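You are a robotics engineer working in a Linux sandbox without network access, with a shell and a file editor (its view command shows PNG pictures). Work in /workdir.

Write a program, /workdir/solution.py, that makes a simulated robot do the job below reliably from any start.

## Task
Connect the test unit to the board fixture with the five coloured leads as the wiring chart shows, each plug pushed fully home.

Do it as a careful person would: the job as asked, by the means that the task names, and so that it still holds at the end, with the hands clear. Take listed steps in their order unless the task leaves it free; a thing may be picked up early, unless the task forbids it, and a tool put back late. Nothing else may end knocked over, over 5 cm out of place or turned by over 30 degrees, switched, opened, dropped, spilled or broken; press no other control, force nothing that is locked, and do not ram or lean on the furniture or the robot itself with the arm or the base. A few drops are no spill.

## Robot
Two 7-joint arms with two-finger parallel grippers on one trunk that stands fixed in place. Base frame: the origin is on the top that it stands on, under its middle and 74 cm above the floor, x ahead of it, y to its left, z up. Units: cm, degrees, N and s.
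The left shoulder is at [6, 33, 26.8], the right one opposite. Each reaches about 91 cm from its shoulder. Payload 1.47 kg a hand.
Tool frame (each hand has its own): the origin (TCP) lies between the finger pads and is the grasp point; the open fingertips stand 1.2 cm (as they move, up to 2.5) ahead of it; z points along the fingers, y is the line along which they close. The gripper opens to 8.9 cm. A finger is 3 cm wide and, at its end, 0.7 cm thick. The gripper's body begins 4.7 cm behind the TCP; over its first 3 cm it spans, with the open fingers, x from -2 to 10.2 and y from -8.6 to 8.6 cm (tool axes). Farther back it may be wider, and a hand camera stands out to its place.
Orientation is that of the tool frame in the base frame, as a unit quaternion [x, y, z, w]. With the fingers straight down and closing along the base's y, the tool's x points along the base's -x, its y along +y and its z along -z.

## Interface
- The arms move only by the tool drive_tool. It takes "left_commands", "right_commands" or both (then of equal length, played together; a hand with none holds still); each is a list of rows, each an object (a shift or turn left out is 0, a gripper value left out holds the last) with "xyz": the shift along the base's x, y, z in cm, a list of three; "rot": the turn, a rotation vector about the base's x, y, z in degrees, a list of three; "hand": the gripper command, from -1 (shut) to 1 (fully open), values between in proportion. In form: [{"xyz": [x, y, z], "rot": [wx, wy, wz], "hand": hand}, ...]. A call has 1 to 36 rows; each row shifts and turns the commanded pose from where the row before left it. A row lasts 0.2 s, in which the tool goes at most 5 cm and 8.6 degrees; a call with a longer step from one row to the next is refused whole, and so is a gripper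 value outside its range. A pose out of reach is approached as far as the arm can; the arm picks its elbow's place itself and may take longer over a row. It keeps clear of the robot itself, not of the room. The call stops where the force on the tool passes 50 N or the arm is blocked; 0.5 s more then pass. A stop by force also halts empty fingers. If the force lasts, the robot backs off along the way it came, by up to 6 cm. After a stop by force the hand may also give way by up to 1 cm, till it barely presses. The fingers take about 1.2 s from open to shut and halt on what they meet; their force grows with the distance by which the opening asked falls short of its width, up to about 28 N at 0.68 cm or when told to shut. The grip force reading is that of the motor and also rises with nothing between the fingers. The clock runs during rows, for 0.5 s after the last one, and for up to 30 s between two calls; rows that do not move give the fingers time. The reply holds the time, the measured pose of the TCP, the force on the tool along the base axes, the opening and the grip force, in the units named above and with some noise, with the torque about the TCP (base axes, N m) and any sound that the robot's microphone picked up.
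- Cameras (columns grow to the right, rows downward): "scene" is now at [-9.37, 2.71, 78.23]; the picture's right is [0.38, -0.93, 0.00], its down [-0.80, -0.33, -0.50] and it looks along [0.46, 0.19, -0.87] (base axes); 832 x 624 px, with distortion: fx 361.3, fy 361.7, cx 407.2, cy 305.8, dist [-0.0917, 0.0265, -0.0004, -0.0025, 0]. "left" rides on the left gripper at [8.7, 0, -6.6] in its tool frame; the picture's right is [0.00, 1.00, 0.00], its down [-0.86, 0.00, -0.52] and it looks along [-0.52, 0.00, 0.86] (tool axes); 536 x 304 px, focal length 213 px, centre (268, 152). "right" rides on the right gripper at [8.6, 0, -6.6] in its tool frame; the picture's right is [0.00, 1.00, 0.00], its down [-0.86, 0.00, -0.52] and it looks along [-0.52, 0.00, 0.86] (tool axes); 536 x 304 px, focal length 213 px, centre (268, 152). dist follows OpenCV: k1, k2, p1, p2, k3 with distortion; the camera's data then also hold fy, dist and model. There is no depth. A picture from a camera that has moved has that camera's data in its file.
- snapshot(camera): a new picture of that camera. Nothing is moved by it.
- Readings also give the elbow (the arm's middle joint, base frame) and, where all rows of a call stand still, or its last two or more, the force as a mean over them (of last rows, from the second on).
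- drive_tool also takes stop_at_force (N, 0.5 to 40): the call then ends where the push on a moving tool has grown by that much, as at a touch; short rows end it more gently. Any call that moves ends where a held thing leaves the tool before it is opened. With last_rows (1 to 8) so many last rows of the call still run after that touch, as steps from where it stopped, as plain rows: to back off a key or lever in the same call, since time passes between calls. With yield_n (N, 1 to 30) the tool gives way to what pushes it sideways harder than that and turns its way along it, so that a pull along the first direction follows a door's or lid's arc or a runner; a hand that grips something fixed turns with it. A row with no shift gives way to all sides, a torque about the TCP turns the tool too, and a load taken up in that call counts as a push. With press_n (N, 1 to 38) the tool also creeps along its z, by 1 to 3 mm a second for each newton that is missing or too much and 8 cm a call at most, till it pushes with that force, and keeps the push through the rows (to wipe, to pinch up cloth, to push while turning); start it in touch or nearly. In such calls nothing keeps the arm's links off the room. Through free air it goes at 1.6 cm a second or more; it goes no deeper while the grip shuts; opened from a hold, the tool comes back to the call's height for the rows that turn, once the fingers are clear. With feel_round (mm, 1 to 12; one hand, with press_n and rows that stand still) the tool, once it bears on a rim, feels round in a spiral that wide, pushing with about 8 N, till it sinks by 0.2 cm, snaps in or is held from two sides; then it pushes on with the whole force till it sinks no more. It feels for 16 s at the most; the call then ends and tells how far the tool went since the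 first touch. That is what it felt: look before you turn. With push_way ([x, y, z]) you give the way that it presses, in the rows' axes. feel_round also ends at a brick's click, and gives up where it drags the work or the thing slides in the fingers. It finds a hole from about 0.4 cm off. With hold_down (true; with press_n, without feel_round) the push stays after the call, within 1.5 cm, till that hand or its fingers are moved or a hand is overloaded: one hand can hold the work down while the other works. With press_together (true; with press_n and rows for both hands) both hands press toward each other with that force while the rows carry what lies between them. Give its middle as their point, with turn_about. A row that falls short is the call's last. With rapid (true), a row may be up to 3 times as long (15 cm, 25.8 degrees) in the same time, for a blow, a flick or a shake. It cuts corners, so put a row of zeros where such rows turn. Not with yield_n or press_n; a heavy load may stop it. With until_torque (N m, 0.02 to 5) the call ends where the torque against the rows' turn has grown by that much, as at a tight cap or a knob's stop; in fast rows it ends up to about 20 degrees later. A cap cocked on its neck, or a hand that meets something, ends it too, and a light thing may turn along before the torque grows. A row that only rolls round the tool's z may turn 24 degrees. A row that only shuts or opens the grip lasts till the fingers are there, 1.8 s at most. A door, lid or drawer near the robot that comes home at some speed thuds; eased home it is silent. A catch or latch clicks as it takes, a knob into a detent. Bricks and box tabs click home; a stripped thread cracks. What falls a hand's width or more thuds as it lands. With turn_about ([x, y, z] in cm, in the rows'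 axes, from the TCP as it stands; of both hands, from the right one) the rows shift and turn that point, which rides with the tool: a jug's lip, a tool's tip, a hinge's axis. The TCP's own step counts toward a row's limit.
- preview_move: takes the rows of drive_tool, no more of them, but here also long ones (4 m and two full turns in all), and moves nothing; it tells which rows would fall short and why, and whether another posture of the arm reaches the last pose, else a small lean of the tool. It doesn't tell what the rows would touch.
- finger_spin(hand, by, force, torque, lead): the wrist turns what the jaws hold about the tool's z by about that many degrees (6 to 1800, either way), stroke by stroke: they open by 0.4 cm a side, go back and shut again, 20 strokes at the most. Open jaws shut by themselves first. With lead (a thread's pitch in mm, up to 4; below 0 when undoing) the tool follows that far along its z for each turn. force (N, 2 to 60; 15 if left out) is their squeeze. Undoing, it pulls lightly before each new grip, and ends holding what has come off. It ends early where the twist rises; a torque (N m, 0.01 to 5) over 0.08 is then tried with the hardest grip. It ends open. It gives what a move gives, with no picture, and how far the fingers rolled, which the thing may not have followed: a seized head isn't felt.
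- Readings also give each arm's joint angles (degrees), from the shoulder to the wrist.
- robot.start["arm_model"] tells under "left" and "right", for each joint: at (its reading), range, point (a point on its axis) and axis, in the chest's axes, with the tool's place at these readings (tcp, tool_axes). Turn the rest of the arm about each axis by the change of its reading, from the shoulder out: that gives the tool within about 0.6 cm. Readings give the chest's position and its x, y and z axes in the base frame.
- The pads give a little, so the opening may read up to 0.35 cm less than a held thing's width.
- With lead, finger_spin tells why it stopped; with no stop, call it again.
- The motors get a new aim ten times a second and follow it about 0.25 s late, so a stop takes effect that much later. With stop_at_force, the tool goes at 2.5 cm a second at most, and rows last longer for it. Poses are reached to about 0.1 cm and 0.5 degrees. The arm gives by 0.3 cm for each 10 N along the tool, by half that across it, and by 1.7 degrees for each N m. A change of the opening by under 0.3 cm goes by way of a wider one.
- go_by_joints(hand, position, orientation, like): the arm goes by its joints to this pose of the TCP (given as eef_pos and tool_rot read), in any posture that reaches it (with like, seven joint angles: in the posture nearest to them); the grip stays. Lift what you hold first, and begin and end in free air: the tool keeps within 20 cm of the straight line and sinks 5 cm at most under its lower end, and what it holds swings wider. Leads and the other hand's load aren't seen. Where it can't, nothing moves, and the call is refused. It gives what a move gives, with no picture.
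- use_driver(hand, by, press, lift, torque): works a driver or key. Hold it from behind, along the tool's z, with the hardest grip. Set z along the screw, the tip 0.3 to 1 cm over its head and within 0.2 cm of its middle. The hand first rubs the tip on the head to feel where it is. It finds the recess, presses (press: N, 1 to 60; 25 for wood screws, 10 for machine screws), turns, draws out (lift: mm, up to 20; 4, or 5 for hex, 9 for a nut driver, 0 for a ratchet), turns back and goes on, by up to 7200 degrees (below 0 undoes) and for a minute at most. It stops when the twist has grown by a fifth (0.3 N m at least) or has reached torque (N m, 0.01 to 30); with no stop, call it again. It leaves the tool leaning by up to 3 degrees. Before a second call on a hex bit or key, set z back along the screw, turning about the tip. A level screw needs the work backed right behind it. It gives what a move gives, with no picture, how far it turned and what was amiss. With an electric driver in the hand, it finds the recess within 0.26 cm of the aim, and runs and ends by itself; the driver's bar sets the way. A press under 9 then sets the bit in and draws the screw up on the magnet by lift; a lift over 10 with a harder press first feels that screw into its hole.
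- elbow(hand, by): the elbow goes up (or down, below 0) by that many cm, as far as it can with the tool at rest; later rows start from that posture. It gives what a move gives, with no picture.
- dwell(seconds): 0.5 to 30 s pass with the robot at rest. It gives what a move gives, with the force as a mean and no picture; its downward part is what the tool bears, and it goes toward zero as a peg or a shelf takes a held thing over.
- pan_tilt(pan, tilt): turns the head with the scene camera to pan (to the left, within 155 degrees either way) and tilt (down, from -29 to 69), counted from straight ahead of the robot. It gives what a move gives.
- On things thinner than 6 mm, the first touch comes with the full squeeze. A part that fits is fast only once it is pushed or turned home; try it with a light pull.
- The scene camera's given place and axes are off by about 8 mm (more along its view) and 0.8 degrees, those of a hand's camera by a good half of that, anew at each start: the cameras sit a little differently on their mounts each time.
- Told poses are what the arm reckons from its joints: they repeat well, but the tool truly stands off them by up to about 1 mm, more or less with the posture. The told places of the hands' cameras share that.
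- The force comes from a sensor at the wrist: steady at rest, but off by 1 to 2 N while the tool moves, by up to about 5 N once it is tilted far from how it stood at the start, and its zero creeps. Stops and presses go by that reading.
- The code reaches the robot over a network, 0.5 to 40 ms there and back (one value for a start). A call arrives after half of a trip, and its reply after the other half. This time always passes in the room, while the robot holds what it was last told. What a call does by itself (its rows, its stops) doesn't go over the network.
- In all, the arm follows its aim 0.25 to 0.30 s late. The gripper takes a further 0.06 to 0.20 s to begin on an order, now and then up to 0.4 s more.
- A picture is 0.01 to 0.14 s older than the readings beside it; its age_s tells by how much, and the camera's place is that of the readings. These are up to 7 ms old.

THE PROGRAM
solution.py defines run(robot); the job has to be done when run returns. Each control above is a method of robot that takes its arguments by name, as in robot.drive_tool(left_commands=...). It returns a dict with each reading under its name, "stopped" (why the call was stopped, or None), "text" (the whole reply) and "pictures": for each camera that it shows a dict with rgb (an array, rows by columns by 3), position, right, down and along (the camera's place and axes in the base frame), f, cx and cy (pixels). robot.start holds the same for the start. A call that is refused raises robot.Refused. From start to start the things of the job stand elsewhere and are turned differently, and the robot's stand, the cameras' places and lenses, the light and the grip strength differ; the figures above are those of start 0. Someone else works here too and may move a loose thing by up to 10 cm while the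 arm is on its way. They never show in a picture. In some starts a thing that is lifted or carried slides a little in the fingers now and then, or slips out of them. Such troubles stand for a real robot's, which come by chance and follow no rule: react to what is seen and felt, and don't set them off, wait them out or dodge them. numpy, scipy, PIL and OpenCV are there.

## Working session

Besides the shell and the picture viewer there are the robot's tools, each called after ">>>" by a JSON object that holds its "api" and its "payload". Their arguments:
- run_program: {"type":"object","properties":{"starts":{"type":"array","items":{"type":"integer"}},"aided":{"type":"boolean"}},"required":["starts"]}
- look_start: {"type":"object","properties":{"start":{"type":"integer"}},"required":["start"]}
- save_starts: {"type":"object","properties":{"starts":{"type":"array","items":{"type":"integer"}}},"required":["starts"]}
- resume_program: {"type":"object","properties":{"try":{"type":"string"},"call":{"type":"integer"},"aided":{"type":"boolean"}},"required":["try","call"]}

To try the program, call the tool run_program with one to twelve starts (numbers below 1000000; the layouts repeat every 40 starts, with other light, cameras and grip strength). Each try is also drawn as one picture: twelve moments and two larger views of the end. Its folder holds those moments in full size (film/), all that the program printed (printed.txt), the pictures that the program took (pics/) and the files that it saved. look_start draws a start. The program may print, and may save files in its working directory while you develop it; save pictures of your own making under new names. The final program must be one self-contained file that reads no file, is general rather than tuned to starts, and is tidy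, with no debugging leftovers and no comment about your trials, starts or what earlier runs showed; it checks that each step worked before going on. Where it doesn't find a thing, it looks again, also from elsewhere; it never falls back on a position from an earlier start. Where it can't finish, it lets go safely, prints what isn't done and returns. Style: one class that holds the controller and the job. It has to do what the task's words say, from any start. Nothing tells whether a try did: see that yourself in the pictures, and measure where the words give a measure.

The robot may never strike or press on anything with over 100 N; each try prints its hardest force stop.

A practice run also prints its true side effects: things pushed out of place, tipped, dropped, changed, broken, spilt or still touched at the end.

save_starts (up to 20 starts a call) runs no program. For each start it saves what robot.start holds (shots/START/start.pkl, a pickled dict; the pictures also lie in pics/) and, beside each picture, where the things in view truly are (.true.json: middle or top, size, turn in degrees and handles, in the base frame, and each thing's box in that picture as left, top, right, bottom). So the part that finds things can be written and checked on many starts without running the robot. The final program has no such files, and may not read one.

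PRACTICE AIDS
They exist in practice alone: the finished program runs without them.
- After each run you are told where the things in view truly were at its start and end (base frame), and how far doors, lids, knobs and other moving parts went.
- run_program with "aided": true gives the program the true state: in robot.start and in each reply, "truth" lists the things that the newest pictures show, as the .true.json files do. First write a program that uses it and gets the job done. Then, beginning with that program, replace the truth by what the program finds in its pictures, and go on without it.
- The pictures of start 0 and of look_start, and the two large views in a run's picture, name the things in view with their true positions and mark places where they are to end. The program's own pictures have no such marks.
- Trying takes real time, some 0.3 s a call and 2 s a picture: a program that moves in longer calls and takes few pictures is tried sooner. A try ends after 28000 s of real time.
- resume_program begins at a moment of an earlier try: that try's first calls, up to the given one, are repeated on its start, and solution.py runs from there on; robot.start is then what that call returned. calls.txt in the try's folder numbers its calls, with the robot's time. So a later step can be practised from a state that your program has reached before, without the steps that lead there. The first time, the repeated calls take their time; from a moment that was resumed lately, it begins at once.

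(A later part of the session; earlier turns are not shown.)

>>> {"api": "run_program", "payload": {"starts": [400,402,404,405,406,408,410,411,412,413,414,417]}}

```text
start 400: the program ran to its end; ended at 556 s after 298 calls; force stops 0; side effects: none; picture: runs/031_start400/film.png
truly, at the start (base frame, cm): yellow test lead middle [55.5, 23.8, 0.4]; yellow plug middle [41.7, 4.3, 0.7], turned 128.0 degrees; yellow plug middle [68.1, 44.3, 0.7], turned 60.0 degrees; red test lead middle [45.9, 12.0, 0.3]; red plug middle [30.0, -6.1, 0.7], turned 46.0 degrees; red plug middle [62.2, 29.8, 0.7], turned 31.0 degrees; green test lead middle [28.2, 21.0, 0.3]; green plug middle [9.6, 5.5, 0.7], turned 41.0 degrees; green plug middle [47.1, 36.0, 0.7], turned 33.0 degrees; black test lead middle [40.4, 33.0, 0.4]; black plug middle [25.4, 14.3, 0.7], turned 61.0 degrees; black plug middle [57.3, 50.2, 0.7], turned 39.0 degrees; blue test lead middle [37.9, 11.0, 0.3]; blue plug middle [23.1, -8.2, 0.7], turned 25.0 degrees; blue plug middle [52.7, 30.2, 0.7], turned 55.0 degrees
truly, at the end (base frame, cm): yellow test lead middle [42.3, 18.9, 1.7]; yellow plug middle [26.4, 19.6, 4.0], turned -131.0 degrees; yellow plug middle [41.4, 34.5, 4.0], turned -138.0 degrees; red test lead middle [38.0, 15.1, 2.2]; red plug middle [21.0, 14.2, 4.0], turned -108.0 degrees; red plug middle [38.7, 31.9, 4.0], turned -105.0 degrees; green test lead middle [42.8, 23.4, 1.7]; green plug middle [31.7, 24.9, 4.0], turned -136.0 degrees; green plug middle [46.8, 39.9, 4.0], turned -130.0 degrees; black test lead middle [41.8, 23.2, 1.9]; black plug middle [23.7, 16.9, 4.0], turned 39.0 degrees; black plug middle [44.1, 37.2, 4.0], turned -158.0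 degrees; blue test lead middle [46.7, 24.7, 2.1]; blue plug middle [29.1, 22.3, 4.0], turned -96.0 degrees; blue plug middle [49.4, 42.6, 4.0], turned 82.0 degrees

start 402: the program ran to its end; ended at 537 s after 290 calls; force stops 0; side effects: none; picture: runs/031_start402/film.png
truly, at the start (base frame, cm): yellow test lead middle [44.8, 26.6, 0.3]; yellow plug middle [24.0, 14.2, 0.7], turned 30.0 degrees; yellow plug middle [65.5, 39.2, 0.7], turned -45.0 degrees; red test lead middle [34.6, 6.1, 0.4]; red plug middle [18.7, -11.8, 0.7], turned -9.0 degrees; red plug middle [53.0, 21.7, 0.7], turned -178.0 degrees; green test lead middle [38.7, 9.3, 0.3]; green plug middle [24.6, -10.3, 0.7], turned 70.0 degrees; green plug middle [53.2, 28.7, 0.7], turned 65.0 degrees; black test lead middle [33.3, 11.9, 0.3]; black plug middle [18.1, -7.0, 0.7], turned -73.0 degrees; black plug middle [47.8, 31.3, 0.7], turned 55.0 degrees; blue test lead middle [33.8, 23.4, 0.3]; blue plug middle [18.4, 4.8, 0.7], turned 1.0 degrees; blue plug middle [49.2, 42.1, 0.7], turned 58.0 degrees; wiring chart middle [40.9, 74.2, 13.3], turned 34.0 degrees
truly, at the end (base frame, cm): yellow test lead middle [36.9, 14.4, 1.9]; yellow plug middle [19.3, 12.5, 4.0], turned -177.0 degrees; yellow plug middle [34.4, 27.4, 4.0], turned -135.0 degrees; red test lead middle [30.8, 8.0, 1.8]; red plug middle [13.9, 7.1, 4.0], turned -24.0 degrees; red plug middle [31.6, 24.8, 4.0], turned -114.0 degrees; green test lead middle [39.9, 16.5, 2.0]; green plug middle [24.7, 17.9, 4.0], turned -109.0 degrees; green plug middle [39.7, 32.8, 4.0], turned -27.0 degrees; black test lead middle [34.4, 12.5, 1.9]; black plug middle [16.6, 9.8, 4.0], turned 1.0 degrees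; black plug middle [37.0, 30.2, 4.0], turned 6.0 degrees; blue test lead middle [38.8, 17.5, 1.7]; blue plug middle [22.0, 15.2, 4.0], turned -128.0 degrees; blue plug middle [42.4, 35.5, 4.0], turned 40.0 degrees

start 404: the program ran to its end; ended at 464 s after 241 calls; force stops 0; side effects: none; picture: runs/031_start404/film.png
truly, at the start (base frame, cm): yellow test lead middle [49.4, 16.6, 0.4]; yellow plug middle [30.9, 1.4, 0.7], turned 37.0 degrees; yellow plug middle [65.8, 34.4, 0.7], turned -51.0 degrees; red test lead middle [46.0, 7.8, 0.3]; red plug middle [27.1, -7.2, 0.7], turned 76.0 degrees; red plug middle [63.8, 24.3, 0.7], turned -92.0 degrees; green test lead middle [43.5, 11.2, 0.3]; green plug middle [32.2, -9.9, 0.7], turned 59.0 degrees; green plug middle [56.5, 31.4, 0.7], turned 49.0 degrees; black test lead middle [30.3, 9.3, 0.3]; black plug middle [15.0, -9.5, 0.7], turned -7.0 degrees; black plug middle [45.6, 28.0, 0.7], turned -56.0 degrees; blue test lead middle [37.2, 20.1, 0.3]; blue plug middle [20.5, 2.7, 0.7], turned 18.0 degrees; blue plug middle [54.1, 37.4, 0.7], turned 66.0 degrees; wiring chart middle [50.2, 71.1, 13.3], turned 31.0 degrees
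truly, at the end (base frame, cm): yellow test lead middle [38.7, 15.0, 1.8]; yellow plug middle [22.9, 16.0, 4.0], turned -139.0 degrees; yellow plug middle [37.9, 31.0, 4.0], turned 133.0 degrees; red test lead middle [34.5, 11.5, 2.2]; red plug middle [17.5, 10.7, 4.0], turned -92.0 degrees; red plug middle [35.2, 28.3, 4.0], turned 40.0 degrees; green test lead middle [44.4, 20.7, 1.9]; green plug middle [28.3, 21.3, 4.0], turned -127.0 degrees; green plug middle [43.2, 36.4, 4.0], turned -122.0 degrees; black test lead middle [38.0, 16.1, 1.9]; black plug middle [20.2, 13.4, 4.0], turned -121.0 degrees; black plug middle [40.5, 33.7, 4.0], turned -136.0 degrees; blue test lead middle [43.2, 21.3, 1.8]; blue plug middle [25.5, 18.7, 4.0], turned 51.0 degrees; blue plug middle [45.9, 39.1, 4.0], turned 60.0 degrees

start 405: the program ran to its end; ended at 511 s after 275 calls; force stops 0; side effects: none; picture: runs/031_start405/film.png
truly, at the start (base frame, cm): yellow test lead middle [46.7, 7.7, 0.3]; yellow plug middle [30.3, -10.0, 0.7], turned 90.0 degrees; yellow plug middle [63.1, 25.5, 0.7], turned 31.0 degrees; red test lead middle [39.9, 6.9, 0.3]; red plug middle [22.8, -10.2, 0.7], turned 40.0 degrees; red plug middle [57.1, 23.9, 0.7], turned 5.0 degrees; green test lead middle [39.7, 17.2, 0.3]; green plug middle [24.0, -1.2, 0.7], turned 37.0 degrees; green plug middle [55.4, 35.6, 0.7], turned 48.0 degrees; black test lead middle [22.7, 7.3, 0.4]; black plug middle [9.6, -13.0, 0.7], turned 167.0 degrees; black plug middle [34.8, 28.3, 0.7], turned 63.0 degrees; blue test lead middle [31.1, 21.6, 0.3]; blue plug middle [13.6, 4.9, 0.7], turned 11.0 degrees; blue plug middle [48.4, 38.5, 0.7], turned 10.0 degrees
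truly, at the end (base frame, cm): yellow test lead middle [35.0, 11.3, 2.0]; yellow plug middle [19.3, 12.5, 4.0], turned -122.0 degrees; yellow plug middle [34.3, 27.5, 4.0], turned 134.0 degrees; red test lead middle [30.9, 8.1, 1.9]; red plug middle [13.9, 7.1, 4.0], turned 42.0 degrees; red plug middle [31.6, 24.8, 4.0], turned -136.0 degrees; green test lead middle [40.7, 17.1, 1.8]; green plug middle [24.7, 17.9, 4.0], turned -142.0 degrees; green plug middle [39.7, 32.9, 4.0], turned 119.0 degrees; black test lead middle [34.5, 12.6, 1.9]; black plug middle [16.6, 9.8, 4.0], turned -64.0 degrees; black plug middle [37.0, 30.1, 4.0], turned -106.0 degrees; blue test lead middle [39.5, 17.7, 1.8]; blue plug middle [22.0, 15.2, 4.0], turned -131.0 degrees; blue plug middle [42.4, 35.5, 4.0], turned 65.0 degrees

start 406: the program ran to its end; ended at 515 s after 273 calls; force stops 0; side effects: none; picture: runs/031_start406/film.png
truly, at the start (base frame, cm): yellow test lead middle [47.7, 13.6, 0.3]; yellow plug middle [31.3, -4.3, 0.7], turned 48.0 degrees; yellow plug middle [64.0, 31.4, 0.7], turned 38.0 degrees; red test lead middle [32.4, -2.5, 0.3]; red plug middle [12.7, -16.5, 0.7], turned 36.0 degrees; red plug middle [52.3, 11.4, 0.7], turned 9.0 degrees; green test lead middle [40.8, 30.2, 0.3]; green plug middle [27.2, 10.6, 0.7], turned 67.0 degrees; green plug middle [57.0, 48.0, 0.7], turned -155.0 degrees; black test lead middle [32.3, 10.3, 0.3]; black plug middle [15.3, -6.8, 0.7], turned 26.0 degrees; black plug middle [49.4, 27.5, 0.7], turned 51.0 degrees; blue test lead middle [35.5, 22.2, 0.3]; blue plug middle [16.8, 6.8, 0.7], turned 37.0 degrees; blue plug middle [54.2, 37.5, 0.7], turned 44.0 degrees; wiring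 chart middle [42.0, 67.2, 13.3], turned 31.0 degrees
truly, at the end (base frame, cm): yellow test lead middle [35.1, 11.3, 1.8]; yellow plug middle [19.3, 12.5, 4.0], turned -141.0 degrees; yellow plug middle [34.4, 27.4, 4.0], turned -131.0 degrees; red test lead middle [30.8, 7.8, 2.1]; red plug middle [13.9, 7.1, 4.0], turned -123.0 degrees; red plug middle [31.6, 24.8, 4.0], turned 47.0 degrees; green test lead middle [42.0, 19.5, 1.9]; green plug middle [24.7, 17.9, 4.0], turned 45.0 degrees; green plug middle [39.7, 32.9, 4.0], turned 180.0 degrees; black test lead middle [34.4, 12.5, 1.9]; black plug middle [16.6, 9.8, 4.0], turned -124.0 degrees; black plug middle [37.0, 30.2, 4.0], turned -126.0 degrees; blue test lead middle [39.6, 17.7, 1.9]; blue plug middle [22.0, 15.2, 4.0], turned -134.0 degrees; blue plug middle [42.4, 35.5, 4.0], turned -125.0 degrees

start 408: the program ran to its end; ended at 489 s after 261 calls; force stops 0; side effects: none; picture: runs/031_start408/film.png
truly, at the start (base frame, cm): yellow test lead middle [54.4, 15.0, 0.3]; yellow plug middle [36.7, -1.5, 0.7], turned 86.0 degrees; yellow plug middle [72.1, 31.5, 0.7], turned 26.0 degrees; red test lead middle [41.7, 8.5, 0.3]; red plug middle [26.4, -10.3, 0.7], turned 46.0 degrees; red plug middle [57.1, 27.2, 0.7], turned 11.0 degrees; green test lead middle [49.7, 25.2, 0.3]; green plug middle [32.7, 8.0, 0.7], turned 33.0 degrees; green plug middle [66.7, 42.4, 0.7], turned 44.0 degrees; black test lead middle [33.6, 15.4, 0.4]; black plug middle [22.0, -5.8, 0.7], turned 1.0 degrees; black plug middle [44.2, 37.1, 0.7], turned 62.0 degrees; blue test lead middle [41.0, 30.0, 0.3]; blue plug middle [25.1, 11.9, 0.7], turned 25.0 degrees; blue plug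 middle [57.9, 47.2, 0.7], turned 26.0 degrees; wiring chart middle [48.6, 77.9, 13.3], turned 37.0 degrees
truly, at the end (base frame, cm): yellow test lead middle [42.0, 18.3, 2.0]; yellow plug middle [26.4, 19.6, 4.0], turned -135.0 degrees; yellow plug middle [41.4, 34.6, 4.0], turned 125.0 degrees; red test lead middle [37.9, 15.0, 1.9]; red plug middle [21.0, 14.2, 4.0], turned -96.0 degrees; red plug middle [38.8, 31.8, 4.0], turned 9.0 degrees; green test lead middle [48.3, 24.8, 1.9]; green plug middle [31.8, 24.9, 4.0], turned -148.0 degrees; green plug middle [46.8, 39.9, 4.0], turned 160.0 degrees; black test lead middle [41.6, 19.6, 1.9]; black plug middle [23.7, 16.9, 4.0], turned -113.0 degrees; black plug middle [44.1, 37.2, 4.0], turned -12.0 degrees; blue test lead middle [46.8, 25.0, 1.8]; blue plug middle [29.1, 22.3, 4.0], turned -135.0 degrees; blue plug middle [49.4, 42.6, 4.0], turned 139.0 degrees

start 410: the program ran to its end; ended at 579 s after 308 calls; force stops 0; side effects: none; picture: runs/031_start410/film.png
truly, at the start (base frame, cm): yellow test lead middle [36.0, -4.6, 0.3]; yellow plug middle [19.6, -22.4, 0.7], turned 90.0 degrees; yellow plug middle [52.3, 13.3, 0.7], turned 31.0 degrees; red test lead middle [28.4, -3.2, 0.3]; red plug middle [11.7, -20.7, 0.7], turned 41.0 degrees; red plug middle [45.1, 14.3, 0.7], turned 6.0 degrees; green test lead middle [35.3, 11.2, 0.3]; green plug middle [18.3, -6.1, 0.7], turned 33.0 degrees; green plug middle [52.2, 28.5, 0.7], turned 44.0 degrees; black test lead middle [21.4, 3.6, 0.3]; black plug middle [2.2, -11.1, 0.7], turned 19.0 degrees; black plug middle [40.5, 18.4, 0.7], turned 43.0 degrees; blue test lead middle [27.2, 12.2, 0.3]; blue plug middle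 [9.3, -4.1, 0.7], turned 15.0 degrees; blue plug middle [45.1, 28.5, 0.7], turned 45.0 degrees; wiring chart middle [43.4, 64.0, 13.3], turned 31.0 degrees
truly, at the end (base frame, cm): yellow test lead middle [31.6, 7.9, 1.9]; yellow plug middle [15.8, 9.0, 4.0], turned 42.0 degrees; yellow plug middle [30.8, 23.9, 4.0], turned 44.0 degrees; red test lead middle [27.3, 4.4, 1.9]; red plug middle [10.4, 3.6, 4.0], turned 39.0 degrees; red plug middle [28.2, 21.2, 4.0], turned -65.0 degrees; green test lead middle [37.7, 14.5, 1.8]; green plug middle [21.2, 14.3, 4.0], turned -142.0 degrees; green plug middle [36.2, 29.3, 4.0], turned 141.0 degrees; black test lead middle [31.4, 9.9, 1.9]; black plug middle [13.1, 6.3, 4.0], turned -129.0 degrees; black plug middle [33.5, 26.6, 4.0], turned -35.0 degrees; blue test lead middle [35.2, 13.7, 2.0]; blue plug middle [18.5, 11.7, 4.0], turned -145.0 degrees; blue plug middle [38.8, 32.0, 4.0], turned -43.0 degrees

start 411: the program ran to its end; ended at 469 s after 256 calls; force stops 0; side effects: none; picture: runs/031_start411/film.png
truly, at the start (base frame, cm): yellow test lead middle [48.3, 7.8, 0.3]; yellow plug middle [31.5, -9.6, 0.7], turned 89.0 degrees; yellow plug middle [65.1, 25.2, 0.7], turned 29.0 degrees; red test lead middle [38.9, 6.8, 0.3]; red plug middle [19.9, -7.4, 0.7], turned 22.0 degrees; red plug middle [56.4, 23.4, 0.7], turned 18.0 degrees; green test lead middle [40.7, 15.4, 0.3]; green plug middle [25.6, -3.5, 0.7], turned -44.0 degrees; green plug middle [56.4, 33.8, 0.7], turned 48.0 degrees; black test lead middle [29.7, 4.5, 0.3]; black plug middle [16.7, -15.8, 0.7], turned 59.0 degrees; black plug middle [42.9, 24.8, 0.7], turned 58.0 degrees; blue test lead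 middle [33.9, 22.7, 0.3]; blue plug middle [19.1, 3.6, 0.7], turned 25.0 degrees; blue plug middle [48.7, 41.9, 0.7], turned 55.0 degrees; wiring chart middle [32.0, 62.8, 13.3], turned 18.0 degrees
truly, at the end (base frame, cm): yellow test lead middle [34.9, 11.2, 2.0]; yellow plug middle [19.3, 12.5, 4.0], turned 17.0 degrees; yellow plug middle [34.3, 27.5, 4.0], turned 156.0 degrees; red test lead middle [31.3, 8.8, 1.8]; red plug middle [14.0, 7.1, 4.0], turned -84.0 degrees; red plug middle [31.6, 24.8, 4.0], turned -113.0 degrees; green test lead middle [40.8, 17.1, 1.8]; green plug middle [24.7, 17.9, 4.0], turned -162.0 degrees; green plug middle [39.7, 32.8, 4.0], turned -88.0 degrees; black test lead middle [33.5, 11.8, 2.0]; black plug middle [16.6, 9.8, 4.0], turned -112.0 degrees; black plug middle [37.0, 30.1, 4.0], turned -82.0 degrees; blue test lead middle [39.6, 17.7, 1.7]; blue plug middle [22.0, 15.2, 4.0], turned -160.0 degrees; blue plug middle [42.4, 35.5, 4.0], turned 88.0 degrees

start 412: the program ran to its end; ended at 456 s after 242 calls; force stops 0; side effects: none; picture: runs/031_start412/film.png
truly, at the start (base frame, cm): yellow test lead middle [50.2, 16.7, 0.3]; yellow plug middle [37.2, -3.7, 0.7], turned 118.0 degrees; yellow plug middle [63.1, 37.2, 0.7], turned 94.0 degrees; red test lead middle [32.2, 5.4, 0.3]; red plug middle [14.5, -11.1, 0.7], turned 25.0 degrees; red plug middle [48.6, 23.2, 0.7], turned -20.0 degrees; green test lead middle [41.1, 9.5, 0.4]; green plug middle [25.9, -9.4, 0.7], turned 135.0 degrees; green plug middle [57.4, 27.3, 0.9], turned -37.0 degrees; black test lead middle [30.9, 11.9, 0.3]; black plug middle [14.3, -5.6, 0.7], turned 32.0 degrees; black plug middle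 [47.4, 29.6, 0.7], turned 51.0 degrees; blue test lead middle [35.1, 18.4, 0.3]; blue plug middle [18.5, 0.8, 0.7], turned 17.0 degrees; blue plug middle [51.6, 36.1, 0.7], turned 48.0 degrees
truly, at the end (base frame, cm): yellow test lead middle [35.0, 11.2, 2.0]; yellow plug middle [19.3, 12.5, 4.0], turned -119.0 degrees; yellow plug middle [34.3, 27.5, 4.0], turned -170.0 degrees; red test lead middle [30.6, 7.8, 1.8]; red plug middle [13.9, 7.1, 4.0], turned 38.0 degrees; red plug middle [31.6, 24.8, 4.0], turned -21.0 degrees; green test lead middle [40.8, 17.2, 1.9]; green plug middle [24.7, 17.9, 4.0], turned -117.0 degrees; green plug middle [39.7, 32.9, 4.0], turned -134.0 degrees; black test lead middle [34.5, 12.6, 1.9]; black plug middle [16.6, 9.8, 4.0], turned -60.0 degrees; black plug middle [37.0, 30.2, 4.0], turned -134.0 degrees; blue test lead middle [39.6, 17.7, 1.8]; blue plug middle [22.0, 15.2, 4.0], turned -138.0 degrees; blue plug middle [42.4, 35.5, 4.0], turned -135.0 degrees

start 413: the program ran to its end; ended at 632 s after 337 calls; force stops 0; side effects: none; picture: runs/031_start413/film.png
truly, at the start (base frame, cm): yellow test lead middle [52.8, 16.2, 0.3]; yellow plug middle [37.1, -2.2, 0.7], turned 90.0 degrees; yellow plug middle [68.4, 34.7, 0.7], turned -11.0 degrees; red test lead middle [41.3, 4.6, 0.4]; red plug middle [23.3, -11.3, 0.7], turned -5.0 degrees; red plug middle [60.5, 19.1, 0.7], turned 77.0 degrees; green test lead middle [42.8, 12.8, 0.3]; green plug middle [24.5, -3.1, 0.7], turned 31.0 degrees; green plug middle [61.0, 28.7, 0.7], turned 40.0 degrees; black test lead middle [29.6, 13.3, 0.3]; black plug middle [10.3, -1.3, 0.7], turned 88.0 degrees; black plug middle [49.5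, 27.1, 0.7], turned 35.0 degrees; blue test lead middle [42.0, 19.8, 0.3]; blue plug middle [25.4, 2.1, 0.7], turned -132.0 degrees; blue plug middle [58.8, 37.1, 0.7], turned 140.0 degrees; wiring chart middle [47.6, 74.7, 13.3], turned 34.0 degrees
truly, at the end (base frame, cm): yellow test lead middle [38.2, 14.6, 1.9]; yellow plug middle [22.9, 16.0, 4.0], turned -127.0 degrees; yellow plug middle [37.9, 31.0, 4.0], turned 103.0 degrees; red test lead middle [34.1, 11.3, 1.9]; red plug middle [17.5, 10.6, 4.0], turned 43.0 degrees; red plug middle [35.2, 28.3, 4.0], turned -115.0 degrees; green test lead middle [44.0, 20.4, 1.8]; green plug middle [28.2, 21.4, 4.0], turned -180.0 degrees; green plug middle [43.2, 36.4, 4.0], turned 150.0 degrees; black test lead middle [35.0, 22.9, 1.9]; black plug middle [20.2, 13.4, 4.0], turned 148.0 degrees; black plug middle [40.5, 33.7, 4.0], turned -135.0 degrees; blue test lead middle [43.1, 21.2, 1.7]; blue plug middle [25.5, 18.7, 4.0], turned -162.0 degrees; blue plug middle [45.9, 39.1, 4.0], turned -62.0 degrees

start 414: the program ran to its end; ended at 501 s after 275 calls; force stops 0; side effects: none; picture: runs/031_start414/film.png
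truly, at the start (base frame, cm): yellow test lead middle [49.9, 11.7, 0.3]; yellow plug middle [31.8, -4.2, 0.7], turned 84.0 degrees; yellow plug middle [68.1, 27.7, 0.7], turned 25.0 degrees; red test lead middle [36.2, 4.3, 0.3]; red plug middle [18.5, -12.2, 0.7], turned 38.0 degrees; red plug middle [54.1, 20.7, 0.7], turned 3.0 degrees; green test lead middle [44.2, 21.3, 0.3]; green plug middle [27.2, 4.1, 0.7], turned 28.0 degrees; green plug middle [59.7, 39.7, 0.7], turned 50.0 degrees; black test lead middle [29.9, 9.8, 0.3]; black plug middle [12.5, -7.0, 0.7], turned -37.0 degrees; black plug middle [47.0, 27.0, 0.7], turned -162.0 degrees; blue test lead middle [35.7, 19.7, 0.3]; blue plug middle [19.1, 2.1, 0.7], turned 19.0 degrees; blue plug middle [52.3, 37.3, 0.7], turned 46.0 degrees; wiring chart middle [31.5, 65.4, 13.3], turned 24.0 degrees
truly, at the end (base frame, cm): yellow test lead middle [34.1, 10.7, 2.1]; yellow plug middle [19.3, 12.5, 4.0], turned -139.0 degrees; yellow plug middle [34.3, 27.5, 4.0], turned 141.0 degrees; red test lead middle [31.5, 8.7, 2.2]; red plug middle [13.9, 7.1, 4.0], turned -85.0 degrees; red plug middle [31.6, 24.8, 4.0], turned 35.0 degrees; green test lead middle [40.9, 17.3, 1.9]; green plug middle [24.7, 17.9, 4.0], turned -146.0 degrees; green plug middle [39.7, 32.9, 4.0], turned -165.0 degrees; black test lead middle [34.5, 12.5, 1.9]; black plug middle [16.6, 9.8, 4.0], turned -143.0 degrees; black plug middle [37.0, 30.2, 4.0], turned -56.0 degrees; blue test lead middle [39.5, 17.6, 1.8]; blue plug middle [22.0, 15.2, 4.0], turned -136.0 degrees; blue plug middle [42.4, 35.5, 4.0], turned -177.0 degrees

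start 417: the program ran to its end; ended at 470 s after 250 calls; force stops 0; side effects: none; picture: runs/031_start417/film.png
truly, at the start (base frame, cm): yellow test lead middle [47.6, 17.8, 0.3]; yellow plug middle [34.3, -1.6, 0.7], turned 95.0 degrees; yellow plug middle [59.9, 38.1, 0.7], turned 15.0 degrees; red test lead middle [34.2, 7.0, 0.3]; red plug middle [16.0, -8.9, 0.7], turned -73.0 degrees; red plug middle [53.6, 21.3, 0.7], turned 32.0 degrees; green test lead middle [35.8, 15.5, 0.6]; green plug middle [24.5, -4.5, 0.7], turned 77.0 degrees; green plug middle [55.4, 27.7, 0.7], turned 16.0 degrees; black test lead middle [36.0, 21.0, 0.3]; black plug middle [23.0, 1.5, 0.7], turned -112.0 degrees; black plug middle [47.3, 41.8, 0.7], turned 94.0 degrees; blue test lead middle [35.0, 22.2, 0.4]; blue plug middle [16.9, 6.1, 0.7], turned 22.0 degrees; blue plug middle [53.2, 38.1, 0.7], turned 154.0 degrees; wiring chart middle [43.0, 72.2, 13.3], turned 31.0 degrees
truly, at the end (base frame, cm): yellow test lead middle [34.9, 11.3, 1.9]; yellow plug middle [19.3, 12.5, 4.0], turned -131.0 degrees; yellow plug middle [34.3, 27.5, 4.0], turned 75.0 degrees; red test lead middle [30.8, 8.0, 1.8]; red plug middle [13.9, 7.1, 4.0], turned 38.0 degrees; red plug middle [31.6, 24.8, 4.0], turned 37.0 degrees; green test lead middle [39.7, 17.2, 1.8]; green plug middle [24.7, 17.9, 4.0], turned -108.0 degrees; green plug middle [39.7, 32.9, 4.0], turned 45.0 degrees; black test lead middle [32.1, 13.1, 1.7]; black plug middle [16.6, 9.8, 4.0], turned -117.0 degrees; black plug middle [37.0, 30.2, 4.0], turned -137.0 degrees; blue test lead middle [39.7, 17.8, 1.9]; blue plug middle [22.0, 15.2, 4.0], turned -136.0 degrees; blue plug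 middle [42.4, 35.5, 4.0], turned 49.0 degrees
```

```bash
cd /workdir; python3 dev/sl.py 31 | cut -c1-200 | grep -v "rocked True [-0-9.]*$"; grep -A8 -h -E "^(SWEEP|ROLL)" runs/031_start*/log.txt | sed 's/q\[[^]]*\]//' | grep -E "SWEEP|ROLL|o0.0" | cut -c1-120 | awk '/SWEEP|ROLL/{c=0} {c++; if(c>=5) print}'
```

```text
== 400 
224 H blue1 [13.2 12.5] L 
257 PULL blue 1 [13.3 12.7] left [5.2 13.7] [3.1 17.]
END 10 555.5
(9 plain)
== 402 
60 SWEEP yellow 0 [-7.7 3.5] left [-3. 4. 2.7] -26.0 59.8
128 H blue1 [28.6 1.6] L 
445 H red0 [-33. 17.9] R (0, 14, 0)
458 H red0 [-33. 18.] L  put down at [-24.3 18.8 3.]
END 10 536.9
(9 plain)
== 404 
END 10 463.8
(10 plain)
== 405 
49 SWEEP blue 0 [-21.5 2.7] right [-16.5 2.9 2.6] -36.0 49.0
79 SWEEP black 1 [9.2 1.2] left [4.5 2.6 2.6] -36.0 79.2
END 10 511.0
(9 plain)
== 406 
138 H green1 [38.8 3.] L  cu0.79/0.0 snap
421 H red0 [-34. 17.5] R (0, 14, 0)
433 H red0 [-34. 17.5] L  put down at [-24.2 18.7 2.6]
END 10 515.3
(9 plain)
== 408 
53 SWEEP black 1 [12. 1.1] left [7.5 2.7 2.6] -36.0 53.0
END 10 488.8
(9 plain)
== 410 
50 H blue0 [-25.9 6.] L (0, 0, -13) put down at [-19.4 16.5 3.2]
244 H black0 [-36. 6.] L (0, 0, -18) put down at [-21.8 15.3 3.]
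443 H red0 [-32.5 19.4] R (0, 14, 0)
455 H red0 [-32.5 19.3] L  put down at [-24.2 18.8 3.]
END 10 579.4
(9 plain)
== 411 
246 H red0 [-26.5 14.9] R (0, 0, 18)
249 H red0 [-26.5 15.] R (180, 0, 0)
255 H red0 [-26.4 15.] R 
END 10 468.9
(10 plain)
== 412 
END 10 456.1
(10 plain)
== 413 
135 H black1 [13.9 13.6] L 
138 H black1 [14. 13.8] L (0, 0, -8) NO[-0. 1.14 0.28] put down at [19.1 15.3 3.1]
278 H black1 [17.1 23.5] L  cu0.79/0.0
284 H black1 [17. 23.1] L (180, 0, 0) cu0.79/0.0 put down at [19.6 15.4 3.]
319 H black1 [16.6 12.9] L  cu0.72/0.0 snap
355 PULL yellow 1 [32.6 20.4] right [-7.9 24.] [-8.4 18.1]
519 PULL yellow 1 [25.4 21.2] left [12.8 20.1] [11.1 10.9]
END 10 632.3
(6 plain)
== 414 
412 H red0 [-32.9 18.] R (0, 14, 0)
424 H red0 [-32.9 18.] L  put down at [-23. 18.7 2.9]
END 10 500.7
(7 plain)
== 417 
END 10 470.2
(7 plain)
  [74.0] l ->[-2.92  8.87  2.71] h90 e[0.04 0.04 0.02] F[-1.3, 0.7, 2.8] o0.0    
  [65.0] r ->[-16.53   9.32   2.66] h90 e[0.02 0.05 0.04] F[-0.5, -0.4, 2.6] o0.0    
  [95.3] l ->[4.41 9.47 2.63] h90 e[ 0.06 -0.01  0.05] F[0.2, 0.0, 0.4] o0.0    
  [68.9] l ->[7.43 9.22 2.61] h90 e[-0.14  0.11  0.01] F[-0.4, 0.4, 1.1] o0.0    
```

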